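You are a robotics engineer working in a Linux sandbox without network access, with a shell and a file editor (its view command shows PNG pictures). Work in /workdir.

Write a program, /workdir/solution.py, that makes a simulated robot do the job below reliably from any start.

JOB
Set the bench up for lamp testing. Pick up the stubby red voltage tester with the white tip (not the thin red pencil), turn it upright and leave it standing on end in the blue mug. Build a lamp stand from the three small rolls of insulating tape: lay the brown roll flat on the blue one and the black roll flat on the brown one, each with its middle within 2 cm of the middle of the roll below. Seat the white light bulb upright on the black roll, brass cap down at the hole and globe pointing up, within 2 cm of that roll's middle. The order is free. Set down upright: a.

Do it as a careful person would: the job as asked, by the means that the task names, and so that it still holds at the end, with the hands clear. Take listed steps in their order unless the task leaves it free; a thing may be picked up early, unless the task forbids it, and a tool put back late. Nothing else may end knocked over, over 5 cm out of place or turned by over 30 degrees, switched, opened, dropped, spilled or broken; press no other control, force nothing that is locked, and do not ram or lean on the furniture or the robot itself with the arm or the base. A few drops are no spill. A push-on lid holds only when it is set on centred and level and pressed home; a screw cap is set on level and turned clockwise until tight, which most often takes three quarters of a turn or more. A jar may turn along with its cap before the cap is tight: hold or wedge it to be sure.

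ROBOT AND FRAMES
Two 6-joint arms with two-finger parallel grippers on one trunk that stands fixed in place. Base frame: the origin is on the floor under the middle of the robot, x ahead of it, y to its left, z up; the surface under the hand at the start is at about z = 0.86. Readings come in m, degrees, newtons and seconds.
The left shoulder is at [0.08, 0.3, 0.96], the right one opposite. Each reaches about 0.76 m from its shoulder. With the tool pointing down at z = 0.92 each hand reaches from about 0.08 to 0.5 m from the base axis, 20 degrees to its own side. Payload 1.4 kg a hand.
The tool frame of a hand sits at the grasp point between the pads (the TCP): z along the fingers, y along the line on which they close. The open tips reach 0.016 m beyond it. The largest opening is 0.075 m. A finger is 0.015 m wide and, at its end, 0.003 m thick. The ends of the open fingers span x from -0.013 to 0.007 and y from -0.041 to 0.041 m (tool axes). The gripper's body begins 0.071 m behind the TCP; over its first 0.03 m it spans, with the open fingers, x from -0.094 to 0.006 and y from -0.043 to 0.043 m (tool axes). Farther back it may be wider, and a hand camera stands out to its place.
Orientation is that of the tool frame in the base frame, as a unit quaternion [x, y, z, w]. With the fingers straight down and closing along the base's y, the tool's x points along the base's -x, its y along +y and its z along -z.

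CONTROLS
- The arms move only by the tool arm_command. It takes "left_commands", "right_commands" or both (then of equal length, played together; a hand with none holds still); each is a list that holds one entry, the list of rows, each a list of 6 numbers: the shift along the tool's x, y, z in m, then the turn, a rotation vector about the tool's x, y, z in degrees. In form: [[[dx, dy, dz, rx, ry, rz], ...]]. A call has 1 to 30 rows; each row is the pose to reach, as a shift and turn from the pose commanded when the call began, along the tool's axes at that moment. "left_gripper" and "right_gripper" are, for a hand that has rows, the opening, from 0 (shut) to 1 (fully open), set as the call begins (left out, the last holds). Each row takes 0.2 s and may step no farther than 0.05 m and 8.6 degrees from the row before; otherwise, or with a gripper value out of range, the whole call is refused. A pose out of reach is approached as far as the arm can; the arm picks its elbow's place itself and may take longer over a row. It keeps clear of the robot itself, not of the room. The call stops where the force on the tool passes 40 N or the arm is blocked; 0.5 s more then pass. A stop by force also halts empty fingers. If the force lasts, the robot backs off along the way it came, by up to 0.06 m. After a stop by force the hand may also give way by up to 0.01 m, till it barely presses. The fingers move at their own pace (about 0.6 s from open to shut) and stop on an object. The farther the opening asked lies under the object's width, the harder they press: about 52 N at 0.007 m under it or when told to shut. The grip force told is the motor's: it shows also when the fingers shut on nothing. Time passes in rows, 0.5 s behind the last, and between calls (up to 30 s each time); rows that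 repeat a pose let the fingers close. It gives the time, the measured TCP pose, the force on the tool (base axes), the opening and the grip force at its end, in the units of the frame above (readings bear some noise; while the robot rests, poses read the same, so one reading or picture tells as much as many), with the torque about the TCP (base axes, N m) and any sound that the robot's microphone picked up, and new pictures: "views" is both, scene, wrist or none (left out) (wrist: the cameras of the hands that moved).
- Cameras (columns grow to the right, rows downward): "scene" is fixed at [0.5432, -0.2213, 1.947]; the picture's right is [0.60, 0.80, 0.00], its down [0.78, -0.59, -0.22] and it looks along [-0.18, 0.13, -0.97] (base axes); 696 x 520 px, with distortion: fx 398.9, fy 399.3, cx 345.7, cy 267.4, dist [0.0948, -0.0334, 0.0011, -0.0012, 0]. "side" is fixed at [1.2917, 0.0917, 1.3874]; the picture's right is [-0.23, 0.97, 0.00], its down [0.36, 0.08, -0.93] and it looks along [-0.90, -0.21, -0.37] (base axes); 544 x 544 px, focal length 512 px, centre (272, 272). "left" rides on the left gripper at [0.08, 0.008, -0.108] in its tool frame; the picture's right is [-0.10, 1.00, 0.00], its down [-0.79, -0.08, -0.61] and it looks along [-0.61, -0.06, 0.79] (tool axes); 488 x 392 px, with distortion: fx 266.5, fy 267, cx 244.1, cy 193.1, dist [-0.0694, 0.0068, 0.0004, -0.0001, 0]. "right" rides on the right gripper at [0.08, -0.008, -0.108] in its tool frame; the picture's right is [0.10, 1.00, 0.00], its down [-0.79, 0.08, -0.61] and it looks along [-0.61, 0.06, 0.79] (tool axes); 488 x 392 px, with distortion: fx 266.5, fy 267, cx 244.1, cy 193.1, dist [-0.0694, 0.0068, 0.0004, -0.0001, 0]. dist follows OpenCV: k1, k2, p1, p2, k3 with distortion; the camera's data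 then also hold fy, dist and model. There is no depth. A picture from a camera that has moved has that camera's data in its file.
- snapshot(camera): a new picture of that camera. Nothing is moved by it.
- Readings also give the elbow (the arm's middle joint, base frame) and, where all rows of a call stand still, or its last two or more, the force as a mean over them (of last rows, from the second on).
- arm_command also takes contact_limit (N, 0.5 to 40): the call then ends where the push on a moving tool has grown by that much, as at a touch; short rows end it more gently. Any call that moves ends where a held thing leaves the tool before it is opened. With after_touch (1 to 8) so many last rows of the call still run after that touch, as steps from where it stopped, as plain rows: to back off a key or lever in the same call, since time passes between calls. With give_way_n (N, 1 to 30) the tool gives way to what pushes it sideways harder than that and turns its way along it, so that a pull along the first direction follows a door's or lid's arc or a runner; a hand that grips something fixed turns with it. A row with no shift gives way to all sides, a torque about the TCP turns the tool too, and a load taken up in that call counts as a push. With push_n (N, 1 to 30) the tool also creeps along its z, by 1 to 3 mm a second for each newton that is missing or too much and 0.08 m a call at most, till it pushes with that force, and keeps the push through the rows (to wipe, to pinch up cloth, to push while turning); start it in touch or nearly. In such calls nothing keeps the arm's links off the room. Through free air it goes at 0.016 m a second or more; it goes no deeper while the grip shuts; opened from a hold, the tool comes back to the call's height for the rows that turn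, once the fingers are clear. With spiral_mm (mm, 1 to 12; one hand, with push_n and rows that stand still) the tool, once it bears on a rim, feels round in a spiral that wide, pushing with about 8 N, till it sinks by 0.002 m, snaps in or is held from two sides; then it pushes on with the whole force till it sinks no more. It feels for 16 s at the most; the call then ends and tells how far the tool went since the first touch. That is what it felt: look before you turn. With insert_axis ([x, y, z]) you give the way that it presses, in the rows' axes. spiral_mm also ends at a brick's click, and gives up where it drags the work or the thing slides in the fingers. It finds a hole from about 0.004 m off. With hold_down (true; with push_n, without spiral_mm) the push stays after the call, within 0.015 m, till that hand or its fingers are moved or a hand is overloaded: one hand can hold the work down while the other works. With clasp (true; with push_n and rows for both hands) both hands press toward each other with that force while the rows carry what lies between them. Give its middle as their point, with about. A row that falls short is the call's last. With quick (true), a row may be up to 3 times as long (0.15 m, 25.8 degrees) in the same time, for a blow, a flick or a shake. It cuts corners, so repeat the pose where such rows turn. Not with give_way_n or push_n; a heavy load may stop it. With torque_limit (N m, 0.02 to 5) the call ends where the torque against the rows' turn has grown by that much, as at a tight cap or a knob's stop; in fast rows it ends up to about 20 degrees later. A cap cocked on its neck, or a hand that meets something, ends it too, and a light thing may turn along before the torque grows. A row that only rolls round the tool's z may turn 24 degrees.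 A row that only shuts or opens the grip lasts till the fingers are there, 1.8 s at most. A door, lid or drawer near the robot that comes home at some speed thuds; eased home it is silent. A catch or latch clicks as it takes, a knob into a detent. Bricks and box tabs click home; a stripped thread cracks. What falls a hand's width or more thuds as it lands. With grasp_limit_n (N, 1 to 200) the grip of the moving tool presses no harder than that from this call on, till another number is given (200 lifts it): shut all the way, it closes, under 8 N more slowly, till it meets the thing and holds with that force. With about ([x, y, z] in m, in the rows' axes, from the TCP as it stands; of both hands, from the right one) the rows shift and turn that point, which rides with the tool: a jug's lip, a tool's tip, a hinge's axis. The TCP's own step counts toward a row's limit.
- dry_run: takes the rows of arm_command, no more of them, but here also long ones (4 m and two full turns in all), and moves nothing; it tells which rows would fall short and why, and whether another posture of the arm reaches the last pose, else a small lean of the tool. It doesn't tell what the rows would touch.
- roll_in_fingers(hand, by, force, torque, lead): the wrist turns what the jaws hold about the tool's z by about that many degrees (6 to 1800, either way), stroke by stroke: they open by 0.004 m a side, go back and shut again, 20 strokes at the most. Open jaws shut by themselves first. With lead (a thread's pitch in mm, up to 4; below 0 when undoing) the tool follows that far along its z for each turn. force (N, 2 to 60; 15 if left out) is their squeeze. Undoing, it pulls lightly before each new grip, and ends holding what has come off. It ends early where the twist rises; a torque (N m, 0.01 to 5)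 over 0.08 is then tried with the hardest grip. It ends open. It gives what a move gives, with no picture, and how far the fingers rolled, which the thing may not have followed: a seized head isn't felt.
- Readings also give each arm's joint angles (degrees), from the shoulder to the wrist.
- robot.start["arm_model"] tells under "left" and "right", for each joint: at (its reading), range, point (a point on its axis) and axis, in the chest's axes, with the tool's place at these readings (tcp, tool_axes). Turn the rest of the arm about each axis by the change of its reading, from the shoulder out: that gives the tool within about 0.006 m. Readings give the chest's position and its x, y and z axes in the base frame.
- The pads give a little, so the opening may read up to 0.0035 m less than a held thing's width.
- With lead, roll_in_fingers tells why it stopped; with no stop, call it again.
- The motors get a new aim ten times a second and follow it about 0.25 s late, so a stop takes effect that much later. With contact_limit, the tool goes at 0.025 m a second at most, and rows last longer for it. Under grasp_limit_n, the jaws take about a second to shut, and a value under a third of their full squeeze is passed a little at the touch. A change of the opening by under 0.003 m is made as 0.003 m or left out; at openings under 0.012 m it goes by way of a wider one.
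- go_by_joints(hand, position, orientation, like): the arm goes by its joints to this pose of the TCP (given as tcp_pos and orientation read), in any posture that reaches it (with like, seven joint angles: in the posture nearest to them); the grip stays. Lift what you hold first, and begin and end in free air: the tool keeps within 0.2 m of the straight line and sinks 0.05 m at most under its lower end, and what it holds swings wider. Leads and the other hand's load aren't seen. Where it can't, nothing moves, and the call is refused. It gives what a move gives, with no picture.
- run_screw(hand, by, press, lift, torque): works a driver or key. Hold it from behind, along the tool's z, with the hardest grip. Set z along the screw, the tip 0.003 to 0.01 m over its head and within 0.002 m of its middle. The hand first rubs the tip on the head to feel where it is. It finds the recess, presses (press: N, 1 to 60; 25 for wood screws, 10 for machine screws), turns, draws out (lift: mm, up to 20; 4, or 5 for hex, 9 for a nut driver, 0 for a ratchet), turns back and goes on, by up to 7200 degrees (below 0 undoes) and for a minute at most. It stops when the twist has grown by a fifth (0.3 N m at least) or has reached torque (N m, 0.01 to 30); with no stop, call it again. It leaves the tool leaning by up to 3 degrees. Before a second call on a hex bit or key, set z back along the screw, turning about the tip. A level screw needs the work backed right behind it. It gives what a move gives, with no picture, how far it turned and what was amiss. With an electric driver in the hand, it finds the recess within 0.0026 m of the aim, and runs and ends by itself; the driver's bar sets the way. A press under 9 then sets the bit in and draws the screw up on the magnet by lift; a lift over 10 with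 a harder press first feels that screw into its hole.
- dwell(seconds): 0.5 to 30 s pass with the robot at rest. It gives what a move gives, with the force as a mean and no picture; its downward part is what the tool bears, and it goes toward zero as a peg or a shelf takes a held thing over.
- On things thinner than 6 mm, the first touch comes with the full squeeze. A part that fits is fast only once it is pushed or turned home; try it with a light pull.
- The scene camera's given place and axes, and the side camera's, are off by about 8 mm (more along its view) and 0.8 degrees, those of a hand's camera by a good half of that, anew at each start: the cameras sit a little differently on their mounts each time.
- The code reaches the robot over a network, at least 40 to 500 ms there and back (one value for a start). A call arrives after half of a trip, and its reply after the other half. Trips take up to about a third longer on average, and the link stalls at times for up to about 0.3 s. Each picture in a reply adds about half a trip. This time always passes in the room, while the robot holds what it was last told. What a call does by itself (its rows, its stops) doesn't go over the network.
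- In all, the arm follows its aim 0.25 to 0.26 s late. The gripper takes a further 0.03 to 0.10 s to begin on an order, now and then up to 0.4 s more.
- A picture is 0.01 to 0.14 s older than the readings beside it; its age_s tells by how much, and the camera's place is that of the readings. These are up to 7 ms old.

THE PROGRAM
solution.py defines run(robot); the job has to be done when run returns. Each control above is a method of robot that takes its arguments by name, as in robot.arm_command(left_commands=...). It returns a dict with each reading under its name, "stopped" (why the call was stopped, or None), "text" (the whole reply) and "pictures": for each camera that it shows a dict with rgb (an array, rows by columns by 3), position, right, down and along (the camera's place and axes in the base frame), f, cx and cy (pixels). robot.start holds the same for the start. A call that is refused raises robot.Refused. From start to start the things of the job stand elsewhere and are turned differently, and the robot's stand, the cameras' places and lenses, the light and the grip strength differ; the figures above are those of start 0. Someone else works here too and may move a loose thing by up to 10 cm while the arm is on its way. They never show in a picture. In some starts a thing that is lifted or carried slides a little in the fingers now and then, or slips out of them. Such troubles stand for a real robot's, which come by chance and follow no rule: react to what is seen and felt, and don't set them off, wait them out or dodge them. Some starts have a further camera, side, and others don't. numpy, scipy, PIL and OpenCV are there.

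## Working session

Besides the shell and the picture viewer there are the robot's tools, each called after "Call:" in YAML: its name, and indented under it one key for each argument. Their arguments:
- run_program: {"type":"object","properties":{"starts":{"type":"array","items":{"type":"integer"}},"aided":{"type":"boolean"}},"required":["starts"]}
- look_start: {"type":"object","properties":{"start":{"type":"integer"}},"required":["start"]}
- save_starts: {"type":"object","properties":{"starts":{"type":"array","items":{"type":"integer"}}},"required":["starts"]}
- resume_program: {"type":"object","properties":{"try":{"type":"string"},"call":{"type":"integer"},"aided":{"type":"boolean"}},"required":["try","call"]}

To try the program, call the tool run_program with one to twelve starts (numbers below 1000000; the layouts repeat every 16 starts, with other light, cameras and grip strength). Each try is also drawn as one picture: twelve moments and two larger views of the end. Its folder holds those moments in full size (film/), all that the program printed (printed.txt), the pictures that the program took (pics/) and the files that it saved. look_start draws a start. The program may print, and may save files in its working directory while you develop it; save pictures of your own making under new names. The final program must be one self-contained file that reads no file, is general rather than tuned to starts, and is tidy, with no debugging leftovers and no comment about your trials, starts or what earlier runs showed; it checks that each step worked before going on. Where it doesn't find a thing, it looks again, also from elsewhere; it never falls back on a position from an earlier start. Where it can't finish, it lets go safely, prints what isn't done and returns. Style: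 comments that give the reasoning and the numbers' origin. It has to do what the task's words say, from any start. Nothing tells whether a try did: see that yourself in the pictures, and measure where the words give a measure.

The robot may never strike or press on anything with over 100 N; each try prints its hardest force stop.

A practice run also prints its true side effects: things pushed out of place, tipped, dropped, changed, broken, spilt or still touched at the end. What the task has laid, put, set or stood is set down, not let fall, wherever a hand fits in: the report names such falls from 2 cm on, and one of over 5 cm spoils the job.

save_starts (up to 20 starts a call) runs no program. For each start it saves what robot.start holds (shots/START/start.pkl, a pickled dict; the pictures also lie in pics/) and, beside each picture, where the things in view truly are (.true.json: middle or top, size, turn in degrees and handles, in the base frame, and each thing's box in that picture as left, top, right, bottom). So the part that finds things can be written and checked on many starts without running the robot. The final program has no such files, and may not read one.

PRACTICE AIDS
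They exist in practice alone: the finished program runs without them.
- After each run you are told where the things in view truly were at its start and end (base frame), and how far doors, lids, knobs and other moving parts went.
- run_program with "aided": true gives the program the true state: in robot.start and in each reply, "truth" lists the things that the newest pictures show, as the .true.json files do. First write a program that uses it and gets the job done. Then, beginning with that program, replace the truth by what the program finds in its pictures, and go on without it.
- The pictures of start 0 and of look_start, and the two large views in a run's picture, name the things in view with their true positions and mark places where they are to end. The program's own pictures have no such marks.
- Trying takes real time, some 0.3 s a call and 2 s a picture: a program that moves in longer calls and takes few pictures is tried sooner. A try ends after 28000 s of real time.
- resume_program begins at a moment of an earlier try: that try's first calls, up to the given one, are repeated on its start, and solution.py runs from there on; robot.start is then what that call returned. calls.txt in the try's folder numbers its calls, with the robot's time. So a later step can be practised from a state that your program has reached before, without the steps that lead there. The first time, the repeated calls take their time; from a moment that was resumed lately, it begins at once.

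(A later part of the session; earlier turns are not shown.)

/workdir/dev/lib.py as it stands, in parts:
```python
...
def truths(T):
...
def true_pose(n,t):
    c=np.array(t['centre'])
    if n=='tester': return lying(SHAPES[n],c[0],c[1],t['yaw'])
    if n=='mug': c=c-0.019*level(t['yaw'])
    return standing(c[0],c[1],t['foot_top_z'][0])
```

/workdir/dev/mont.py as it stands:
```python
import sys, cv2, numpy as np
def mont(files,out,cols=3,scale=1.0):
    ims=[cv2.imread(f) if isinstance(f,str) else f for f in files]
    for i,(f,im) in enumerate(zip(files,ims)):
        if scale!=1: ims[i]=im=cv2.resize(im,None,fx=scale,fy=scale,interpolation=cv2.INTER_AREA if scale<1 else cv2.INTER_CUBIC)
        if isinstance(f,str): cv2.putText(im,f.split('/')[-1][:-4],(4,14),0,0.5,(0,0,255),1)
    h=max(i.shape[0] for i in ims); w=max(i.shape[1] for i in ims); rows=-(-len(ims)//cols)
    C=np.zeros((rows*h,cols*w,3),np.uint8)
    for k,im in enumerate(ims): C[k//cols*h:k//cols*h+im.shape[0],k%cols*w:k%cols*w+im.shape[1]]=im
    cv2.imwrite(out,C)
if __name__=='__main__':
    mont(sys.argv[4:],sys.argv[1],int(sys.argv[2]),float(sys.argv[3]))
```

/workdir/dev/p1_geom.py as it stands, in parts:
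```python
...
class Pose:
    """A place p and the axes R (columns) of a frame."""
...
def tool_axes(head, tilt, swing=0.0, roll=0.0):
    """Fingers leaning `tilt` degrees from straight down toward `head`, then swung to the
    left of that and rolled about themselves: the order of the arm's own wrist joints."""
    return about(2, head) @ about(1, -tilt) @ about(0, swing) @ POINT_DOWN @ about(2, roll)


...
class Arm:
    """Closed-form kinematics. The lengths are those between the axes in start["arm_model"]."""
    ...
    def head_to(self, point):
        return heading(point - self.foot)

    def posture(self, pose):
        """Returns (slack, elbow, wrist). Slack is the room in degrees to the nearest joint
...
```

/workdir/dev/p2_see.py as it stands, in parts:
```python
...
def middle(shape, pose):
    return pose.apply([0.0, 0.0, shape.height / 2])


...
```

```bash
cd /workdir; cat dev/p2_see.py; cat dev/lib.py; cat dev/collect.py
```

```text
# ----------------------------------------------------------------------------- the things

def drum(*rings):
    """Corners of a convex body of revolution about z, from its (radius, height) rings."""
    a = np.linspace(0, 2 * np.pi, 36, endpoint=False)
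    return np.vstack([np.c_[r * np.cos(a), r * np.sin(a), np.full(a.size, z)] for r, z in rings])


def beam(*cuts):
    """Corners of a convex body along z with bevelled edges, from its (half x, half y, z) cuts."""
    return np.array([[sx * x * fx, sy * y * fy, z] for x, y, z in cuts for sx in (-1, 1) for sy in (-1, 1)
                     for fx, fy in ((1.0, 0.72), (0.75, 1.0))])


class Shape:
    """What a thing looks like. Its frame has z along its axis and the origin in its foot.
    parts: convex bodies with their colours; marks: points inside the outline with their
    colours; core: a bright circle; lying: its axis when it lies on the bench, as
    (height of the origin, degrees above level); balls: (x, y, z, radius) that enclose it."""

    def __init__(self, colour, height, parts, marks, balls, core=None, lying=None):
        self.colour, self.height, self.parts, self.marks = colour, height, parts, marks
        self.balls, self.core, self.lying = np.array(balls, float), core, lying


ROLL_R, ROLL_H, CORE_R = 0.034, 0.019, 0.0181
MUG_R, MUG_H, MUG_FLOOR, HANDLE_REACH = 0.039, 0.095, 0.008, 0.077
BULB_R, BULB_H, BULB_WAIST = 0.029, 0.093, 0.066
TESTER_L, TESTER_BODY, TESTER_W, TESTER_H = 0.150, 0.121, 0.024, 0.020


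def roll_shape(colour):
    ring = drum((0.0245, ROLL_H / 2))[::3]
    return Shape(colour, ROLL_H, [(drum((ROLL_R, 0.0005), (ROLL_R, ROLL_H - 0.0005)), colour)],
                 [(drum((0.026, ROLL_H))[::2], colour), (drum((0.008, ROLL_H))[::4], "hole")],
                 np.c_[ring, np.full(len(ring), ROLL_H / 2)], core=drum((CORE_R, ROLL_H)), lying=(ROLL_R, 0.0))


def along_axis(*heights):
    return np.array([[0.0, 0.0, z] for z in heights])


SHAPES = {
    "blue roll": roll_shape("blue"),
    "brown roll": roll_shape("brown"),
    "black roll": roll_shape("black"),
    "mug": Shape("glazed", MUG_H, [(drum((MUG_R, 0.001), (MUG_R, MUG_H)), "glazed")],
                 [(drum((0.018, MUG_H))[::3], "grey")], [[0, 0, 0.05, 0.05]]),
    "bulb": Shape("white", BULB_H,
                  [(drum((0.0205, 0.0), (0.0135, 0.016)), "brass"),
                   (drum((0.0125, 0.016), (0.0160, 0.031)), "white"),
                   (drum((0.0160, 0.031), (0.0265, 0.053), (BULB_R, BULB_WAIST), (0.019, 0.087),
                         (0.0, BULB_H)), "white")],
                  [(np.vstack([drum((0.012, 0.06))[::6], drum((0.008, 0.08))[::6]]), "white")],
                  [[0, 0, BULB_WAIST - 0.002, BULB_R], [0, 0, 0.035, 0.018], [0.009, 0, 0.011, 0.011],
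                   [-0.009, 0, 0.011, 0.011], [0, 0.009, 0.011, 0.011], [0, -0.009, 0.011, 0.011]],
                  lying=(0.0203, 7.5)),
    "tester": Shape("red", TESTER_L,
                    [(beam((0.008, 0.010, 0.0), (0.010, 0.012, 0.003), (0.010, 0.012, TESTER_BODY)), "red"),
                     (beam((0.008, 0.0095, TESTER_BODY), (0.002, 0.003, TESTER_L)), "white")],
                    [(along_axis(0.008, 0.015, 0.06, 0.068, 0.076, 0.115), "red"),
                     (along_axis(0.131, 0.136, 0.141), "white")],
                    [[0, 0, z, 0.013] for z in np.linspace(0.013, 0.137, 7)], lying=(TESTER_H / 2, 0.0)),
}


def standing(x, y, z=TABLE):
    return Pose([x, y, z])


def lying(shape, x, y, head):
    """A thing on its side with its middle over (x, y), its axis toward `head`, its x upward."""
    height, rise = shape.lying
    R = about(2, head + 180) @ about(1, rise - 90)
    foot = np.array([x, y, 0.0]) - R[:, 2] * shape.height / 2
    return Pose([foot[0], foot[1], TABLE + height], R)


def middle(shape, pose):
    return pose.apply([0.0, 0.0, shape.height / 2])


def finger_parts(width):
    """The two fingers in the tool frame, each as a tip and a root, as the hand's camera shows
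    them: wedges with a flat pad side that widen toward the gripper's body."""
    joint = [[-0.0265, 0, -0.01], [0.005, 0, -0.01], [0.005, 0.0072, -0.01]]
    tip = [[0.0045, 0, 0.016], [-0.0065, 0, 0.016], [-0.009, 0, 0.014], [0.0045, 0.0022, 0.016]] + joint
    root = [[-0.066, 0, -0.066], [0.006, 0, -0.066], [0.006, 0.031, -0.066]] + joint
    return [(np.array(part) + [0, width / 2, 0]) * [1, side, 1] for part in (tip, root) for side in (-1, 1)]


GRIPPER_BODY = np.array([[x, y, z] for x in (-0.094, 0.008) for y in (-0.07, 0.07) for z in (-0.1, -0.062)])


# ----------------------------------------------------------------------------- pictures

def ramp(x, zero, one):
    return np.clip((x - zero) / (one - zero), 0.0, 1.0)


def sample(image, uv):
    """Bilinear samples at pixel positions uv (rows, columns, 2)."""
    return cv2.remap(image, uv.astype(np.float32), None, cv2.INTER_LINEAR, borderMode=cv2.BORDER_REPLICATE)


class Picture:
    """One camera picture, with the camera's pose and maps of how well each pixel fits a colour."""

    def __init__(self, data, pose=None, wood=None):
        self.data = data
        self.pose = pose or Pose(data["position"], np.array([data["right"], data["down"], data["along"]]).T)
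        self.f = np.array([data["f"], data.get("fy", data["f"])])
        self.centre = np.array([data["cx"], data["cy"]])
        self.dist = np.array(data.get("dist", np.zeros(5)), float)
        self.rgb = cv2.GaussianBlur(np.asarray(data["rgb"], np.float32), (0, 0), 0.6)
        self.clear = np.ones(self.rgb.shape[:2], np.float32)      # 0 where something blocks the view
        self.wood = self.bench_colour(wood)
        self.colours = self.colour_maps()

    def project(self, points):
        c = (np.asarray(points) - self.pose.p) @ self.pose.R
        x, y = (c[..., i] / np.maximum(c[..., 2], 0.01) for i in (0, 1))
        k1, k2, p1, p2, k3 = self.dist
        r2 = np.minimum(x * x + y * y, 1.8)       # the polynomial holds only inside the picture
        radial = 1 + r2 * (k1 + r2 * (k2 + r2 * k3))
        return self.centre + self.f * np.stack([x * radial + 2 * p1 * x * y + p2 * (r2 + 2 * x * x),
                                                y * radial + p1 * (r2 + 2 * y * y) + 2 * p2 * x * y], -1)

    def depth(self, point):
        return (point - self.pose.p) @ self.pose.R[:, 2]

    def pixels_per_metre(self, point):
        return self.f[0] / max(self.depth(point), 0.03)

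    def look_up(self, image, uv):
        """Nearest pixels; 0 outside the picture."""
        x, y = np.rint(uv[..., 0]).astype(int), np.rint(uv[..., 1]).astype(int)
        height, width = image.shape
        inside = (x >= 1) & (x < width - 1) & (y >= 1) & (y < height - 1)
        return image[np.where(inside, y, 0), np.where(inside, x, 0)] * inside

    def block(self, corners):
        hull = cv2.convexHull(np.rint(np.clip(self.project(corners), -2000, 2000)).astype(np.int32))
        cv2.fillConvexPoly(self.clear, hull, 0.0)
        cv2.polylines(self.clear, [hull], True, 0.0, 5)

    def bench_colour(self, fallback):
        """The bench's wood is the reference that takes out each camera's brightness and cast."""
        x, y = np.meshgrid(np.arange(0.46, 0.8, 0.005), np.arange(-0.5, 0.5, 0.005))
        points = np.c_[x.ravel(), y.ravel(), np.full(x.size, TABLE)]
        uv = self.project(points[self.depth(points) > 0.05])
        uv = np.rint(uv[self.look_up(self.clear, uv) > 0]).astype(int)
        rgb = self.rgb[uv[:, 1], uv[:, 0]]
        r, g, b = rgb.T + 1
        rgb = rgb[(r > 0.95 * g) & (r < 1.5 * g) & (b < 0.85 * g) & (b > 0.45 * g) & (g > 70) & (r < 245)]
        if len(rgb) > 200:
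            return np.median(rgb, axis=0)
        return fallback if fallback is not None else np.array([180.0, 152.0, 105.0])

    def colour_maps(self):
        """Log ratios against the wood, which shading leaves alone. `warm` is about 0.25 on the
        brown roll and 0.9 on the tester; `cool` is 0.55 on anything grey, 1.9 on the blue things
        and -0.9 on brass; `light` is below -0.6 on the dark rolls."""
        r, g, b = np.moveaxis(np.log((self.rgb + 0.04 * self.wood) / (1.04 * self.wood)), -1, 0)
        warm, cool, light = r - g, b - r, (r + g + b) / 3
        blue, red = ramp(cool, 0.85, 1.2), ramp(warm, 0.42, 0.62)
        grey = ramp(cool, 0.16, 0.34) * (1 - blue)
        brown = ramp(warm, 0.04, 0.14) * ramp(light, -0.1, -0.35) * (1 - red)
        maps = {"blue": blue, "red": red, "brown": brown, "grey": grey, "glazed": ramp(cool, 0.16, 0.34),
                "white": grey * ramp(light, -0.35, -0.1), "black": grey * ramp(light, -0.25, -0.55),
                "brass": ramp(b - g, -0.15, -0.4), "hole": ramp(light, -0.3, -0.6) * ramp(cool, 0.45, 0.2),
                "finger": ramp(light, -0.2, -0.55)}
        maps["wood"] = (1 - maps["glazed"]) * (1 - ramp(warm, 0.08, 0.2)) * ramp(light, -0.9, -0.6)
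        return {name: m.astype(np.float32) for name, m in maps.items()}


def outline(picture, parts, pose, spacing):
    """Points on the outline of a union of convex parts: per part, its colour, their places
    in space, their pixels and their outward normals in the picture."""
    hulls = []
    for corners, _ in parts:
        points = pose.apply(corners)
        uv = picture.project(points)
        order = cv2.convexHull(uv.astype(np.float32), returnPoints=False).ravel()
        side = np.roll(uv[order], -1, 0) - uv[order]
        length = np.linalg.norm(side, axis=1) + 1e-9
        hulls.append((points[order], uv[order], np.c_[side[:, 1], -side[:, 0]] / length[:, None], length))
    found = []
    for i, (corners, _, normals, length) in enumerate(hulls):
        ends = np.cumsum(length)
        count = int(np.clip(ends[-1] / spacing, 10, 150))
        at = (np.arange(count) + 0.5) * ends[-1] / count
        k = np.searchsorted(ends, at)
        share = (1 - (ends[k] - at) / length[k])[:, None]
        points = corners[k] * (1 - share) + corners[(k + 1) % len(corners)] * share
        uv, keep = picture.project(points), np.ones(count, bool)
        for j, (_, other_uv, other_normals, _) in enumerate(hulls):
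            if j != i:
                beyond = ((uv + normals[k])[:, None] - other_uv) * other_normals
                keep &= beyond.sum(-1).max(1) > 0
        if keep.any():
            found.append((parts[i][1], points[keep], uv[keep], normals[k][keep]))
    return found


def match(picture, shape, pose, shifts):
    """How well the shape, moved by each pixel shift, covers its colours: 1 is perfect. The
    colour has to be there just inside the outline and on the marks, and not just outside."""
    scale = picture.pixels_per_metre(middle(shape, pose))
    gap = max(1.5, 0.0035 * scale)
    edge_sum, edge_seen, edge_count = 0.0, 0.0, 0
    for colour, _, uv, normals in outline(picture, shape.parts, pose, 0.005 * scale):
        inner, outer = ((uv + side * gap * normals)[None] + shifts[:, None] for side in (-1, 1))
        seen = picture.look_up(picture.clear, inner) * picture.look_up(picture.clear, outer)
        step = picture.look_up(picture.colours[colour], inner) - 0.7 * picture.look_up(picture.colours[colour], outer)
        edge_sum, edge_seen, edge_count = edge_sum + (seen * step).sum(1), edge_seen + seen.sum(1), edge_count + len(uv)
    score = edge_sum / (edge_seen + 0.15 * (edge_count - edge_seen) + 1e-6) * ramp(edge_seen / max(edge_count, 1), 0.1, 0.3)
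    for points, colour in shape.marks:
        uv = picture.project(pose.apply(points))[None] + shifts[:, None]
        seen = picture.look_up(picture.clear, uv)
        share = ((seen * picture.look_up(picture.colours[colour], uv)).sum(1) + 0.3) / (seen.sum(1) + 0.4)
        score = score * (0.45 + 0.55 * share)
    return score


def peak(profiles, weights):
    """Sub-sample place and height of the best weighted local maximum in each row."""
    left, mid, right = profiles[:, :-2], profiles[:, 1:-1], profiles[:, 2:]
    value = mid * weights[:, 1:-1] * (mid >= left) * (mid >= right)
    k = value.argmax(1)
    a, b, c = (m[np.arange(len(k)), k] for m in (left, mid, right))
    return k + 1 + np.clip(0.5 * (a - c) / np.minimum(a - 2 * b + c, -1e-6), -0.5, 0.5), value.max(1)


def find_edges(picture, shape, pose, reach):
    """Searches `reach` pixels across the outline and the core's circle for the true edges.
    Returns the model's points, normals, the edges' pixels and a weight for each."""
    steps = np.arange(-reach - 2.0, reach + 2.1, 0.5)
    near = np.exp(-0.5 * (steps / (reach + 0.5)) ** 2)
    rows = []
    lines = outline(picture, shape.parts, pose, 2.5)
    if shape.core is not None:
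        points = pose.apply(shape.core)
        uv = picture.project(points)
        tangent = np.roll(uv, -1, 0) - np.roll(uv, 1, 0)
        facing = unit(picture.pose.p - pose.apply(shape.core.mean(0))) @ pose.R[:, 2]
        if facing > 0.2:
            lines.append((None, points, uv, unit(np.c_[tangent[:, 1], -tangent[:, 0]] + 1e-9)))
    for colour, points, uv, normals in lines:
        across = uv[:, None] + steps[None, :, None] * normals[:, None]
        rgb = np.log(sample(picture.rgb, across) + 0.5 * picture.wood)
        if colour is None:
            red = rgb[..., 0]
            strength = red - 0.5 * (np.roll(red, 3, 1) + np.roll(red, -3, 1))
            likely = ramp(red - np.maximum(np.roll(red, 4, 1), np.roll(red, -4, 1)), -0.02, 0.04)
        else:
            strength = np.linalg.norm(np.roll(rgb, 1, 1) - np.roll(rgb, -1, 1), axis=-1)
            inside = sample(picture.colours[colour], across)
            before, after = np.roll(inside, 4, 1), np.roll(inside, -4, 1)
            likely = before * (1.1 - after)
        likely[:, :4] = likely[:, -4:] = 0
        at, value = peak(strength, likely * near)
        edge = uv + (steps[0] + 0.5 * at)[:, None] * normals
        seen = picture.look_up(picture.clear, edge + 2 * normals) * picture.look_up(picture.clear, edge - 2 * normals)
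        rows.append((points, normals, edge, seen * ramp(value, 0.01, 0.06)))
    return [np.concatenate(column) for column in zip(*rows)]


def refine(picture, shape, pose, slack):
    """Fits the pose to the picture's edges by robust least squares. `slack` gives how far it
    may stray: metres along the base's x, y, z and degrees about the shape's own x, y, z."""
    slack = np.r_[slack[:3], np.radians(slack[3:])]
    first, total = pose, np.zeros(6)
    reach = max(2.5, 0.007 * picture.pixels_per_metre(middle(shape, pose)))
    for share in (1.0, 0.7, 0.45, 0.3, 0.2, 0.1):
        width = max(2.0, reach * share)
        points, normals, edges, weight = find_edges(picture, shape, pose, math.ceil(width))
        pivot, uv = middle(shape, pose), picture.project(points)
        slope = np.stack([((picture.project(points + 1e-5 * e) - uv) * normals).sum(1) / 1e-5 for e in np.eye(3)], 1)
        jacobian = np.c_[slope, np.cross(points - pivot, slope) @ first.R]
        miss, step = ((edges - uv) * normals).sum(1), np.zeros(6)
        for cut in (1.5, 0.8, 0.5, 0.4):
            # Neighbouring edge points err alike, so all of them count as about 25 of 0.5 px.
            w = weight * np.clip(1 - ((miss - jacobian @ step) / max(1.2, cut * width)) ** 2, 0, 1) ** 2
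            w = w * min(1.0, 25 / max(weight.sum(), 1)) / 0.5 ** 2
            step = np.linalg.solve(jacobian.T @ (w[:, None] * jacobian) + np.diag(slack ** -2.0),
                                   jacobian.T @ (w * miss) - total / slack ** 2)
        total += step
        rotation = turn(first.R @ step[3:])
        pose = Pose(pivot + step[:3] + rotation @ (pose.p - pivot), rotation @ pose.R)
    return pose


def search(picture, shape, guesses, span, slack):
    """Slides each guessed pose `span` metres either way across the picture, then fits the most
    promising few. Returns the best (pose, score), or (None, 0)."""
    present = cv2.integral(picture.colours[shape.colour] * picture.clear)
    height, width = picture.clear.shape
    grid = np.arange(-span, span + 1e-6, 0.003)
    shifts = np.stack(np.meshgrid(grid, grid), -1).reshape(-1, 2)
    corners, ranked = np.vstack([part for part, _ in shape.parts]), []
    for pose in guesses:
        centre = middle(shape, pose)
        if picture.depth(centre) < 0.06:
            continue
        scale, uv = picture.pixels_per_metre(centre), picture.project(pose.apply(corners))
        (x0, y0), (x1, y1) = np.clip([uv.min(0) - span * scale, uv.max(0) + span * scale], 0, [width, height]).astype(int)
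        if present[y1, x1] - present[y0, x1] - present[y1, x0] + present[y0, x0] < (0.015 * scale) ** 2:
            continue
        scores = match(picture, shape, pose, shifts * scale)
        best = scores.argmax()
        ranked.append((scores[best], pose.shifted(picture.pose.R[:, :2] @ shifts[best])))
    ranked.sort(key=lambda entry: -entry[0])
    result = (None, 0.0)
    for score, pose in ranked[:3]:
        if score > 0.15:
            pose = refine(picture, shape, pose, slack)
            score = match(picture, shape, pose, np.zeros((1, 2)))[0]
            if score > result[1]:
                result = (pose, score)
    return result


# ----------------------------------------------------------------------------- the hands' cameras

def nominal_mount(name):
    """The camera in its hand's tool frame, as described; the left is the right's mirror image."""
    side = 1.0 if name == "right" else -1.0
    along = unit(np.array([-0.6088, 0.0594 * side, 0.7911]))
    right = np.array([0.0975 * side, 0.9952, 0.0])
    right = unit(right - along * (right @ along))
    return Pose([0.08, -0.008 * side, -0.108], np.array([right, np.cross(along, right), along]).T)


def measure_mount(name, pictures, width):
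    """The camera sits several millimetres off its described place, more than a roll leaves
    between the open fingers. Its true place follows from where it sees the fingertips.
    The pixelwise maximum of several pictures gives the dark fingers a bright background."""
    mount = nominal_mount(name)
    rgb = np.max([p["rgb"] for p in pictures], axis=0)
    picture = Picture({**pictures[0], "rgb": rgb}, mount)
    picture.wood = np.percentile(rgb[120:200, 140:350].reshape(-1, 3), 60, axis=0)
    picture.colours = picture.colour_maps()
    parts = finger_parts(width)
    tips = Shape("finger", 0.0, [(part, "finger") for part in parts[:2]], [], [])
    picture.clear[int(picture.project([-0.02, 0.0, 0.0])[1]):] = 0
    guesses = [Pose(d * mount.R[:, 2]) for d in np.arange(-0.02, 0.021, 0.005)]
    pose, score = search(picture, tips, guesses, 0.015, [0.02, 0.02, 0.02, 0.01, 0.01, 0.3])
    return (pose.inverse() @ mount, score) if pose else (mount, 0.0)
import glob,pickle,json,sys,os,time
_src=''.join(open(f).read() for f in sorted(glob.glob('/workdir/dev/p[0-9]_*.py')))
exec(compile(_src,'joined','exec'))
from mont import mont
np.set_printoptions(precision=1,suppress=True,linewidth=170)
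def draw(im,picture,shape,pose,k=1,col=(0,255,0)):
    for c,P,uv,n in outline(picture,shape.parts,pose,4):
        for q in uv: cv2.circle(im,(int(round((q[0]+.5)*k-.5)),int(round((q[1]+.5)*k-.5))),0 if k<2 else 1,col,-1)
    if shape.core is not None:
        for q in picture.project(pose.apply(shape.core)): cv2.circle(im,(int(round((q[0]+.5)*k-.5)),int(round((q[1]+.5)*k-.5))),0 if k<2 else 1,(0,0,255),-1)
def crop(picture,shape,pose,size=200,label='',ext=0.065):
    c=picture.project(middle(shape,pose)); h=max(ext,shape.height*0.6)*picture.pixels_per_metre(middle(shape,pose)); k=size/2/h
    M=np.array([[k,0,size/2-k*c[0]],[0,k,size/2-k*c[1]]])
    im=cv2.warpAffine(np.ascontiguousarray(picture.data['rgb'][:,:,::-1]),M,(size,size),flags=cv2.INTER_CUBIC)
    pts=[uv for _,_,uv,_ in outline(picture,shape.parts,pose,6/k)]
    if shape.core is not None: pts.append(picture.project(pose.apply(shape.core)))
    for q in np.vstack(pts)@M[:,:2].T+M[:,2]:
        if 0<=q[0]<size-1 and 0<=q[1]<size-1: im[int(round(q[1])),int(round(q[0]))]=(0,255,0)
    cv2.putText(im,label,(2,12),0,0.42,(0,0,255),1)
    return im
def rd(r,h): return Pose(r[h+'_tcp_pos'],Rotation.from_quat(r[h+'_orientation']).as_matrix())
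def truths(T):
    out={}; rolls=['brown roll','blue roll','black roll']
    for t in T:
        n=t['name']
        if n.startswith('roll') and rolls: out[rolls.pop(0)]=t
        elif n=='voltage pen': out['tester']=t
        elif n=='mug': out['mug']=t
        elif n.startswith('lamp'): out['bulb']=t
    return out
def true_pose(n,t):
    c=np.array(t['centre'])
    if n=='tester': return lying(SHAPES[n],c[0],c[1],t['yaw'])
    if n=='mug': c=c-0.019*level(t['yaw'])
    return standing(c[0],c[1],t['foot_top_z'][0])
import pickle
def rd(r,h): return Pose(r[h+'_tcp_pos'],Rotation.from_quat(r[h+'_orientation']).as_matrix())
def run(robot):
    LOG=[]; rng=np.random.default_rng(int(robot.start['left_tcp_pos'][0]*1e4+robot.start['right_tcp_pos'][1]*-1e4))
    aim={h:rd(robot.start,h) for h in ('left','right')}; arm={h:Arm(robot.start,h) for h in aim}
    def go(h,*goals,views=None,tag='',grip=None):
        path=[]; a=aim[h]
        for g in goals: path+=arm[h].between(a,g); a=g
        path+=[a]
        bad=min(arm[h].posture(p)[0] for p in path)
        while path:
            part,path=path[:30],path[30:]
            inv=aim[h].inverse(); rows=[[*map(float,(inv@p).p),*map(float,np.degrees(turn_vector((inv@p).R)))] for p in part]
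            kw={h+'_commands':[rows]}
            if views and not path: kw['views']=views
            if grip is not None: kw[h+'_gripper']=grip
            r=robot.arm_command(**kw); aim[h]=part[-1]
            if r['stopped']: print('STOP',r['stopped'])
        print(tag,h,round(bad),np.round(1000*(rd(r,h).p-a.p),1))
        if views: LOG.append((tag,h,a.p,a.R,r))
    def reach(h,p,tilt,dh=0,swing=0,roll=0,m=10):
        while True:
            P=Pose(p,tool_axes(arm[h].head_to(np.array(p))+dh,tilt,swing,roll))
            if arm[h].posture(P)[0]>m or tilt>95: return P,tilt
            tilt+=2
    def high(h,P):
        c=arm[h].polar(P); c[2]=1.08; c[1]=min(c[1],0.5); c[3]=max(c[3],50); c[4]=c[5]=0
        return arm[h].from_polar(c)
    park={h:arm[h].from_polar([s*65,0.3,1.02,15,0,0]) for h,s in (('left',1),('right',-1))}
    for h in aim:
        c=arm[h].polar(aim[h]); c1=c+[0,0,0.07,0,0,0]; c2=c1.copy(); c2[1:4]=0.3,1.02,15
        go(h,arm[h].from_polar(c1),arm[h].from_polar(c2),park[h],views='both',tag='park')
    T=robot.start['truth']
    for h in ('right','left'):
        for th in T:
            n=th['name']; c=np.array(th['centre'])
            if h=='right' and n.startswith('roll'):
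                _,t0=reach(h,c+[0,0,0.012],rng.choice([0,10,20,30,40]),m=14)
                seq=[(t0,0.07,0.04),(t0,0.03,0.03)]; base=c+[0,0,0.012]
            elif h=='right' and n.startswith('lamp'):
                _,t0=reach(h,c+[0,0,0.02],rng.choice([20,40,60]),m=14)
                seq=[(t0,0.10,0.03),(t0,0.05,0.02)]; base=c+[0,0,0.025]
            elif h=='left' and n=='mug':
                base=c-0.019*level(th['yaw']); base[2]=1.04; seq=[(55,0.14,-0.05),(50,0.1,0.0)]
            elif h=='left' and n=='voltage pen':
                base=c+[0,0,0.012]; _,t0=reach(h,base,0,m=14); seq=[(t0,0.08,0.05),(t0,0.05,0.02)]
            else: continue
            for k,(t,back,up) in enumerate(seq):
                R=tool_axes(arm[h].head_to(base),t); p=base-back*R[:,2]+up*UP+np.r_[rng.normal(0,0.008,2),0]
                P,_=reach(h,p,t,m=6)
                if k==0: go(h,high(h,aim[h]),high(h,P),P,views='wrist',tag=n)
                else: go(h,P,views='wrist',tag=n)
        go(h,high(h,aim[h]),high(h,park[h]),park[h],views='wrist',tag='park',grip=0.5)
    pickle.dump((robot.start,LOG),open('log.pkl','wb'))
```

```bash
cd /workdir; for f in dev/t_mount.py dev/t_scene.py dev/t_wrist.py dev/t_col.py dev/mont.py dev/z.py; do echo "## $f"; cat $f; done; nproc; free -g; python -V; ls runs/003_start0; cat runs/003_start0/calls.txt | head -20
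```

```text
## dev/t_mount.py
from lib import *
ims=[];D=[]
for s in (0,2,3,7,9,12,13,14):
    st,L=pickle.load(open(f'/workdir/runs/003_start{s}/log.pkl','rb'))
    for h in ('left','right'):
        pics=[st['pictures'][h]]+[r['pictures'][h] for tag,hh,p,R,r in L if hh==h and r[h+'_gripper_width']>0.07]
        res=[measure_mount(h,sub,0.075) for sub in (pics[:2],pics[2:5],pics)]
        print(s,h,*[((m.p-nominal_mount(h).p)*1000,round(float(sc),2)) for m,sc in res]); D.append((res[2][0].p-nominal_mount(h).p)*1000)
        m=res[0][0]; rgb=np.max([p['rgb'] for p in pics[:2]],0); P=Picture({**pics[0],'rgb':rgb},m)
        im=cv2.resize(rgb[:,:,::-1],None,fx=2,fy=2,interpolation=cv2.INTER_CUBIC); draw(im,P,Shape('finger',0,[(p,'finger') for p in finger_parts(0.075)],[],[]),Pose([0,0,0]),2)
        ims.append(im[270:470,290:690])
print(np.mean(D,0),np.std(D,0))
mont(ims,'/workdir/v/a.png',4)
## dev/t_scene.py
from lib import *
ims=[]
def scene_guesses(name):
    sh=SHAPES[name]; G=[]
    for x in np.arange(0.36,0.83,0.04):
        for y in np.arange(-0.54,0.55,0.04):
            if name=='tester': G+=[lying(sh,x,y,a) for a in range(0,360,12)]
            else: G.append(standing(x,y))
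    return G
for s in (0,2,3,7,9,12,13,14):
    st,L=pickle.load(open(f'/workdir/runs/003_start{s}/log.pkl','rb'))
    r=L[1][4]; P=Picture(r['pictures']['scene']); T=truths(st['truth']); out=[]
    for n,sh in SHAPES.items():
        t=time.time()
        pose,sc=search(P,sh,scene_guesses(n),0.021,[.02,.02,.0005,10 if n=='tester' else .1,.1,.1])
        if pose is None: out.append((n,None)); ims.append(np.zeros((200,200,3),np.uint8)); continue
        out.append((n[:5],str((pose.p-true_pose(n,T[n]).p)[:2]*1000),round(float(sc),2),round(time.time()-t,1)))
        ims.append(crop(P,sh,pose,label=f'{s} {n} {sc:.2f}'))
    print(s,*out)
mont(ims,'/workdir/v/a.png',6)
## dev/t_wrist.py
from lib import *
ims=[]; FITS=[]
for s in (0,2,3,7,9,12,13,14):
    st,L=pickle.load(open(f'/workdir/runs/003_start{s}/log.pkl','rb'))
    M={}
    for h in ('left','right'):
        pics=[st['pictures'][h]]+[r['pictures'][h] for tag,hh,p,R,r in L if hh==h and r[h+'_gripper_width']>0.07]
        M[h]=measure_mount(h,pics[:2],0.075)[0]
    T0=truths(st['truth'])
    r=L[1][4]; P=Picture(r['pictures']['scene']); 
    sh=SHAPES['brown roll']; tp=true_pose('brown roll',T0['brown roll']); off=search(P,sh,[tp],0.03,[.02,.02,.0005,.1,.1,.1])[0].p-tp.p
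    for n,sh in SHAPES.items():
        tp=true_pose(n,T0[n]).shifted(off); pose=refine(P,sh,tp,[.02,.02,.0005,10 if n=='tester' else .1,.1,.1]); FITS.append((s,'scene',n,P.data,P.pose.p,P.pose.R,None,pose.p,pose.R))
    for i,(tag,h,p,R,r) in enumerate(L):
        if tag=='park': continue
        tool=rd(r,h); P=Picture(r['pictures'][h],tool@M[h])
        for part in finger_parts(0.075)+[GRIPPER_BODY]: P.block(tool.apply(part))
        n={'voltage pen':'tester','mug':'mug','lamp marked a':'bulb'}.get(tag) or ['brown roll','blue roll','black roll'][(i-2)//2]
        cand=[t for t in r['truth'] if t['name']==tag]; t=min(cand,key=lambda t:np.linalg.norm(np.array(t['centre'])-T0[n]['centre'])) if cand else T0[n]
        tp=true_pose(n,t); sh=SHAPES[n]
        G=[tp.shifted(P.pose.R[:,2]*d) for d in (-0.02,-0.01,0,0.01,0.02)]
        pose,sc=search(P,sh,G,0.036,[.03,.03,.03]+([6,6,2] if n=='tester' else [5,5,.01]))
        if pose is None: print(s,n,'none'); continue
        up=pose.R[:,0] if n=='tester' else pose.R[:,2]
        az=Arm(st,h).head_to(tool.p); e=about(2,-az)@turn_vector(swing_onto(up,UP))
        print(s,i,n[:6].ljust(6),'tilt',round(Arm(st,h).polar(tool)[3]),'sc %.2f'%sc,'d',about(2,-az)@(middle(sh,pose)-middle(sh,tp))*1000,'rot',np.degrees(e[:2]),'tcp',about(2,-az)@(middle(sh,tp)-swing_onto(up,UP)@(middle(sh,pose)-tool.p)-tool.p)*1000) if s in (0,2,9,13) else None
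        ims.append(crop(P,sh,pose,160,f'{s} {i} {sc:.2f}',0.05)); FITS.append((s,h,n,P.data,P.pose.p,P.pose.R,P.clear,pose.p,pose.R))
pickle.dump(FITS,open('/workdir/dev/fits.pkl','wb'))
mont(ims[:72],'/workdir/v/a.png',12,0.83)
## dev/t_col.py
from lib import *
from collections import defaultdict
np.set_printoptions(precision=2)
F=pickle.load(open('fits.pkl','rb')); S=defaultdict(list)
for s,cam,n,data,cp,cR,clear,p,R in F:
    if n=='black roll' and cam!='scene' and s in (9,12): continue
    P=Picture(data,Pose(cp,cR)); pose=Pose(p,R); sh=SHAPES[n]
    if clear is not None: P.clear=clear
    r,g,b=np.moveaxis(np.log((P.rgb+0.04*P.wood)/(1.04*P.wood)),-1,0); ft=np.dstack([r-g,b-r,(r+g+b)/3,b-g])
    def add(key,uv):
        ok=P.look_up(P.clear,uv)>0; uv=np.rint(uv[ok]).astype(int); S[(key,cam=='scene')].append(ft[uv[:,1],uv[:,0]])
    gap=max(1.5,0.0035*P.pixels_per_metre(middle(sh,pose)))
    for c,pts,uv,nm in outline(P,sh.parts,pose,3):
        add(n+' in '+c,uv-gap*nm)
        if n!='bulb': add('out',uv+gap*nm)
    for pts,c in sh.marks: add(n+' mark '+c if c!='hole' else n+' hole',P.project(pose.apply(pts)))
for k in sorted(S):
    a=np.vstack(S[k]); q=np.percentile(a,[3,15,50,85,97],axis=0).T
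    print(k[0].ljust(22),'S' if k[1] else 'W','warm',q[0],'cool',q[1],'light',q[2])
## dev/mont.py
import sys, cv2, numpy as np
def mont(files,out,cols=3,scale=1.0):
    ims=[cv2.imread(f) if isinstance(f,str) else f for f in files]
    for i,(f,im) in enumerate(zip(files,ims)):
        if scale!=1: ims[i]=im=cv2.resize(im,None,fx=scale,fy=scale,interpolation=cv2.INTER_AREA if scale<1 else cv2.INTER_CUBIC)
        if isinstance(f,str): cv2.putText(im,f.split('/')[-1][:-4],(4,14),0,0.5,(0,0,255),1)
    h=max(i.shape[0] for i in ims); w=max(i.shape[1] for i in ims); rows=-(-len(ims)//cols)
    C=np.zeros((rows*h,cols*w,3),np.uint8)
    for k,im in enumerate(ims): C[k//cols*h:k//cols*h+im.shape[0],k%cols*w:k%cols*w+im.shape[1]]=im
    cv2.imwrite(out,C)
if __name__=='__main__':
    mont(sys.argv[4:],sys.argv[1],int(sys.argv[2]),float(sys.argv[3]))
## dev/z.py
import sys,pickle,cv2,numpy as np
sys.path.insert(0,'dev')
from mont import mont
def zoom(rgb,x0,y0,w,h,k):
    im=cv2.resize(rgb[y0:y0+h,x0:x0+w,::-1],None,fx=k,fy=k,interpolation=cv2.INTER_CUBIC)
    for x in range((x0+9)//10*10,x0+w,10):
        X=int((x-x0+0.5)*k); cv2.line(im,(X,0),(X,6),(0,0,255),1); 
        if x%20==0: cv2.putText(im,str(x),(X-12,18),0,0.4,(0,0,255),1)
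    for y in range((y0+9)//10*10,y0+h,10):
        Y=int((y-y0+0.5)*k); cv2.line(im,(0,Y),(6,Y),(0,0,255),1); 
        if y%20==0: cv2.putText(im,str(y),(8,Y+4),0,0.4,(0,0,255),1)
    return im
2
               total        used        free      shared  buff/cache   available
Mem:               3           0           3           0           0           3
Swap:              0           0           0
Python 3.13.15
calls.txt
film
film.png
log.pkl
pics
printed.txt
solution.py
1 4.8 s arm_command
2 9.8 s arm_command
3 16.5 s arm_command
4 18.7 s arm_command
5 19.9 s arm_command
6 23.9 s arm_command
7 25.1 s arm_command
8 29.7 s arm_command
9 31.1 s arm_command
10 35.6 s arm_command
11 37.0 s arm_command
12 43.6 s arm_command
13 45.4 s arm_command
14 52.0 s arm_command
15 54.1 s arm_command
16 55.5 s arm_command
17 59.1 s arm_command
18 60.5 s arm_command
19 67.3 s arm_command
20 69.7 s arm_command
```

View /workdir/start0/pics/000_scene.png

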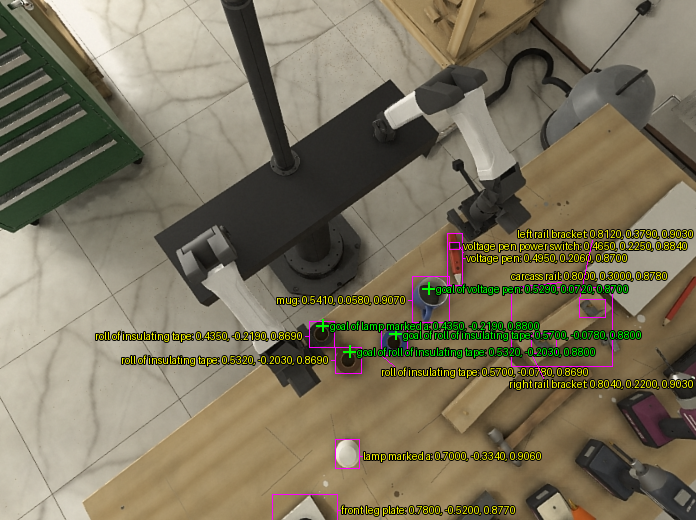

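```bash
cd /workdir/dev; cat > show2.py <<'E'
from lib import *
s=int(sys.argv[1])
st,L=pickle.load(open(f'/workdir/runs/003_start{s}/log.pkl','rb'))
ims=[np.ascontiguousarray(L[i][4]['pictures'][L[i][1]]['rgb'][:,:,::-1]) for i in (2,3,4,6,7,8,9,11,13)]
mont(ims,'/workdir/v/a.png',3)
E
python show2.py 9; cat ../shots/0/pics/*scene.true.json | head -c 3500
```

```text
{"time_s": 0.0, "things": [{"name": "voltage pen", "centre": [0.495, 0.206, 0.87], "size": [0.15, 0.024, 0.02], "yaw": -32.0, "tilt": 0, "foot_top_z": [0.86, 0.88], "box": [447, 233, 462, 285]}, {"name": "mug", "centre": [0.541, 0.058, 0.907], "size": [0.116, 0.078, 0.095], "yaw": -49.0, "tilt": 0, "foot_top_z": [0.86, 0.955], "handles": [[0.576, 0.018, 0.915]], "box": [412, 276, 449, 322]}, {"name": "roll of insulating tape", "centre": [0.532, -0.203, 0.869], "size": [0.068, 0.068, 0.019], "yaw": -6.0, "tilt": 0, "foot_top_z": [0.86, 0.879], "box": [335, 347, 361, 373]}, {"name": "roll of insulating tape", "centre": [0.57, -0.078, 0.869], "size": [0.068, 0.068, 0.019], "yaw": 121.0, "tilt": 0, "foot_top_z": [0.86, 0.879], "box": [381, 329, 407, 355]}, {"name": "roll of insulating tape", "centre": [0.435, -0.219, 0.869], "size": [0.068, 0.068, 0.019], "yaw": -99.0, "tilt": 0, "foot_top_z": [0.86, 0.879], "box": [309, 321, 334, 347]}, {"name": "lamp marked a", "centre": [0.7, -0.334, 0.906], "size": [0.058, 0.058, 0.093], "yaw": -115.0, "tilt": 0, "foot_top_z": [0.86, 0.953], "box": [335, 439, 359, 468]}, {"name": "voltage pen power switch", "centre": [0.465, 0.225, 0.884], "handles": [[0.46, 0.217, 0.888]], "moves": "turns", "axis": [0.84, -0.54, 0.0], "pivot": [0.465, 0.225, 0.884], "now": -7.0, "shut_open": [-7.0, 7.0], "box": [449, 242, 459, 249]}, {"name": "right rail screw", "centre": [0.791, 0.22, 0.903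], "moves": "slides", "axis": [0.0, 0.0, -1.0], "now": 0.0, "shut_open": [0.0, 0.016]}, {"name": "carcass rail", "centre": [0.8, 0.3, 0.878], "size": [0.26, 0.07, 0.036], "yaw": -93.0, "tilt": 0, "foot_top_z": [0.86, 0.896], "box": [511, 287, 612, 366]}, {"name": "right rail bracket", "centre": [0.804, 0.22, 0.903], "handles": [[0.815, 0.219, 0.916]], "moves": "turns", "axis": [0.0, 0.0, 1.0], "pivot": [0.791, 0.22, 0.897], "now": -0.0, "shut_open": [0.0, 90.0], "box": [531, 333, 556, 353]}, {"name": "left rail bracket", "centre": [0.812, 0.379, 0.903], "handles": [[0.823, 0.379, 0.916]], "moves": "turns", "axis": [0.0, 0.0, 1.0], "pivot": [0.799, 0.38, 0.897], "now": -0.0, "shut_open": [0.0, 90.0], "box": [579, 299, 605, 317]}, {"name": "front leg plate", "centre": [0.78, -0.52, 0.877], "size": [0.11, 0.11, 0.034], "yaw": -90.0, "tilt": 0, "foot_top_z": [0.86, 0.894], "box": [272, 494, 337, 537]}, {"name": "left dowel", "centre": [0.794, 0.09, 0.906], "moves": "slides", "axis": [0.0, 0.0, -1.0], "now": 0.0, "shut_open": [0.0, 0.012]}]}
```

View /workdir/v/a.png

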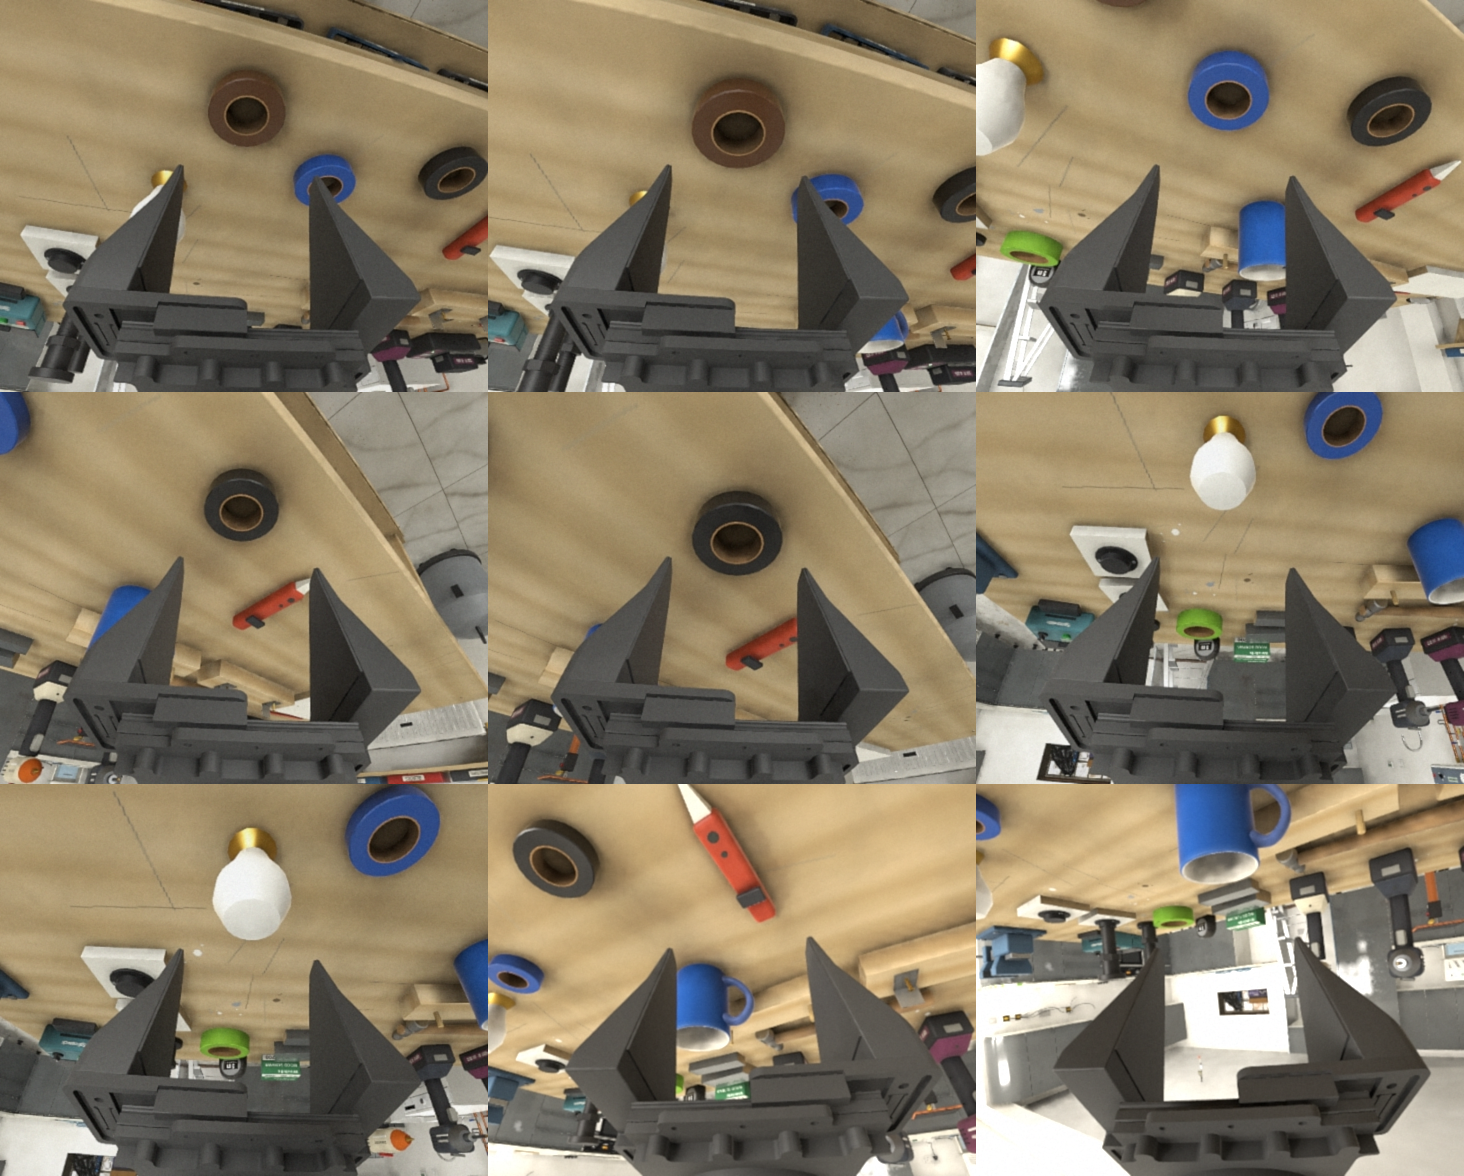

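```bash
cd /workdir/dev; cat > t_reach.py <<'E'
from lib import *
for s in range(16):
    st=pickle.load(open(f'/workdir/shots/{s}/start.pkl','rb'))
    T={}
    for f in sorted(glob.glob(f'/workdir/shots/{s}/pics/*.true.json')):
        th=json.load(open(f))['things']
        if sum(t['name'].startswith('roll') for t in th)==3: T.update(truths(th))
        else: T.update({k:v for k,v in truths(th).items() if 'roll' not in k})
    A={h:Arm(st,h) for h in ('left','right')}
    out=[]
    for n in SHAPES:
        if n not in T: out.append(f'{n[:5]} --'); continue
        c=middle(SHAPES[n],true_pose(n,T[n])); h='left' if n in('mug','tester') else 'right'
        z={'mug':0.975,'bulb':0.926}.get(n,0.877); p=np.r_[c[:2],z]
        t=0
        while t<100 and A[h].posture(Pose(p,tool_axes(A[h].head_to(p),t)))[0]<5: t+=1
        out.append(f"{n[:5]} ({c[0]:.2f},{c[1]:+.2f}) t{t:2d}"+(f" yaw {(T[n]['yaw']-A[h].head_to(p)+180)%360-180:+.0f}" if n=='tester' else ''))
    print(str(s).rjust(2),*out)
E
python t_reach.py
```

```text
 0 blue  (0.57,-0.08) t23 brown (0.53,-0.20) t 5 black (0.43,-0.22) t 0 mug (0.53,+0.07) t24 bulb (0.70,-0.33) t45 teste (0.49,+0.21) t 0 yaw -20
 1 blue  (0.58,-0.04) t28 brown (0.55,-0.27) t 8 black (0.44,-0.01) t 4 mug (0.59,+0.07) t36 bulb (0.72,-0.22) t52 teste (0.49,+0.21) t 0 yaw +34
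 2 blue  (0.62,-0.03) t38 brown (0.59,-0.22) t19 black (0.48,-0.14) t 0 mug (0.58,+0.10) t33 bulb (0.77,-0.28) t63 teste (0.65,+0.32) t31 yaw +103
 3 blue  (0.59,-0.19) t19 brown (0.57,-0.38) t13 black (0.49,-0.05) t 8 mug (0.72,-0.03) t75 bulb (0.71,-0.37) t47 teste (0.55,+0.22) t 8 yaw -3
 4 blue  (0.51,-0.04) t15 brown (0.39,-0.23) t 0 black (0.39,-0.05) t 0 mug (0.57,+0.18) t25 bulb (0.59,-0.17) t24 teste (0.40,+0.15) t 0 yaw -34
 5 blue  (0.63,-0.24) t27 brown (0.46,-0.20) t 0 black (0.48,-0.09) t 4 mug (0.62,-0.03) t52 bulb (0.63,-0.37) t31 teste (0.52,+0.12) t 7 yaw -54
 6 blue  (0.45,-0.10) t 0 brown (0.59,-0.14) t23 black (0.53,+0.01) t23 mug (0.69,+0.08) t55 bulb (0.73,-0.26) t52 teste (0.55,+0.28) t 7 yaw -24
 7 blue  (0.56,-0.11) t19 brown (0.47,-0.32) t 0 black (0.45,-0.02) t 6 mug (0.61,+0.01) t45 bulb (0.64,-0.27) t31 teste (0.50,+0.18) t 0 yaw +76
 8 blue  (0.59,-0.28) t18 brown (0.48,-0.18) t 0 black (0.46,-0.06) t 3 mug (0.68,-0.01) t62 bulb (0.49,-0.31) t 1 teste (0.48,+0.19) t 0 yaw +83
 9 blue  (0.47,-0.14) t 0 brown (0.41,-0.24) t 0 black (0.43,+0.00) t 3 mug (0.65,+0.01) t53 bulb (0.53,-0.31) t 8 teste (0.50,+0.14) t 3 yaw -157
10 blue  (0.57,-0.05) t25 brown (0.44,-0.17) t 0 black (0.43,+0.01) t 5 mug (0.68,+0.04) t57 bulb (0.66,-0.26) t36 teste (0.43,+0.32) t 0 yaw +114
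11 blue  (0.55,-0.09) t17 brown (0.48,-0.33) t 0 black (0.42,-0.02) t 1 mug (0.58,+0.13) t29 bulb (0.70,-0.27) t45 teste (0.55,+0.28) t 7 yaw -167
12 blue  (0.64,-0.14) t32 brown (0.54,-0.24) t 6 black (0.49,-0.08) t 5 mug (0.49,+0.11) t15 bulb (0.75,-0.33) t57 teste (0.47,+0.28) t 0 yaw -27
13 blue  (0.57,-0.20) t14 brown (0.46,-0.41) t 0 black (0.40,-0.09) t 0 mug (0.59,-0.01) t43 bulb (0.68,-0.25) t40 teste (0.46,+0.10) t 0 yaw -41
14 blue  (0.48,-0.16) t 0 brown (0.58,-0.23) t16 black (0.44,-0.06) t 0 mug (0.64,+0.08) t44 bulb (0.71,-0.15) t50 teste (0.59,+0.22) t17 yaw +98
15 blue  (0.66,-0.15) t35 brown (0.39,-0.20) t 0 black (0.45,-0.03) t 3 mug (0.52,+0.07) t22 bulb (0.57,-0.21) t17 teste (0.46,+0.18) t 0 yaw -4
```

```bash
cd /workdir; python -c "
import cv2
im=cv2.imread('shots/0/pics/000_side.png') 
print(im.shape)
cv2.imwrite('v/a.png',cv2.resize(im[100:400,0:544],None,fx=2.6,fy=2.6,interpolation=cv2.INTER_CUBIC))"; ls shots/0/pics
```

```text
(544, 544, 3)
000_left.json
000_left.png
000_left.true.json
000_right.json
000_right.png
000_right.true.json
000_scene.json
000_scene.png
000_scene.true.json
000_side.json
000_side.png
000_side.true.json
```

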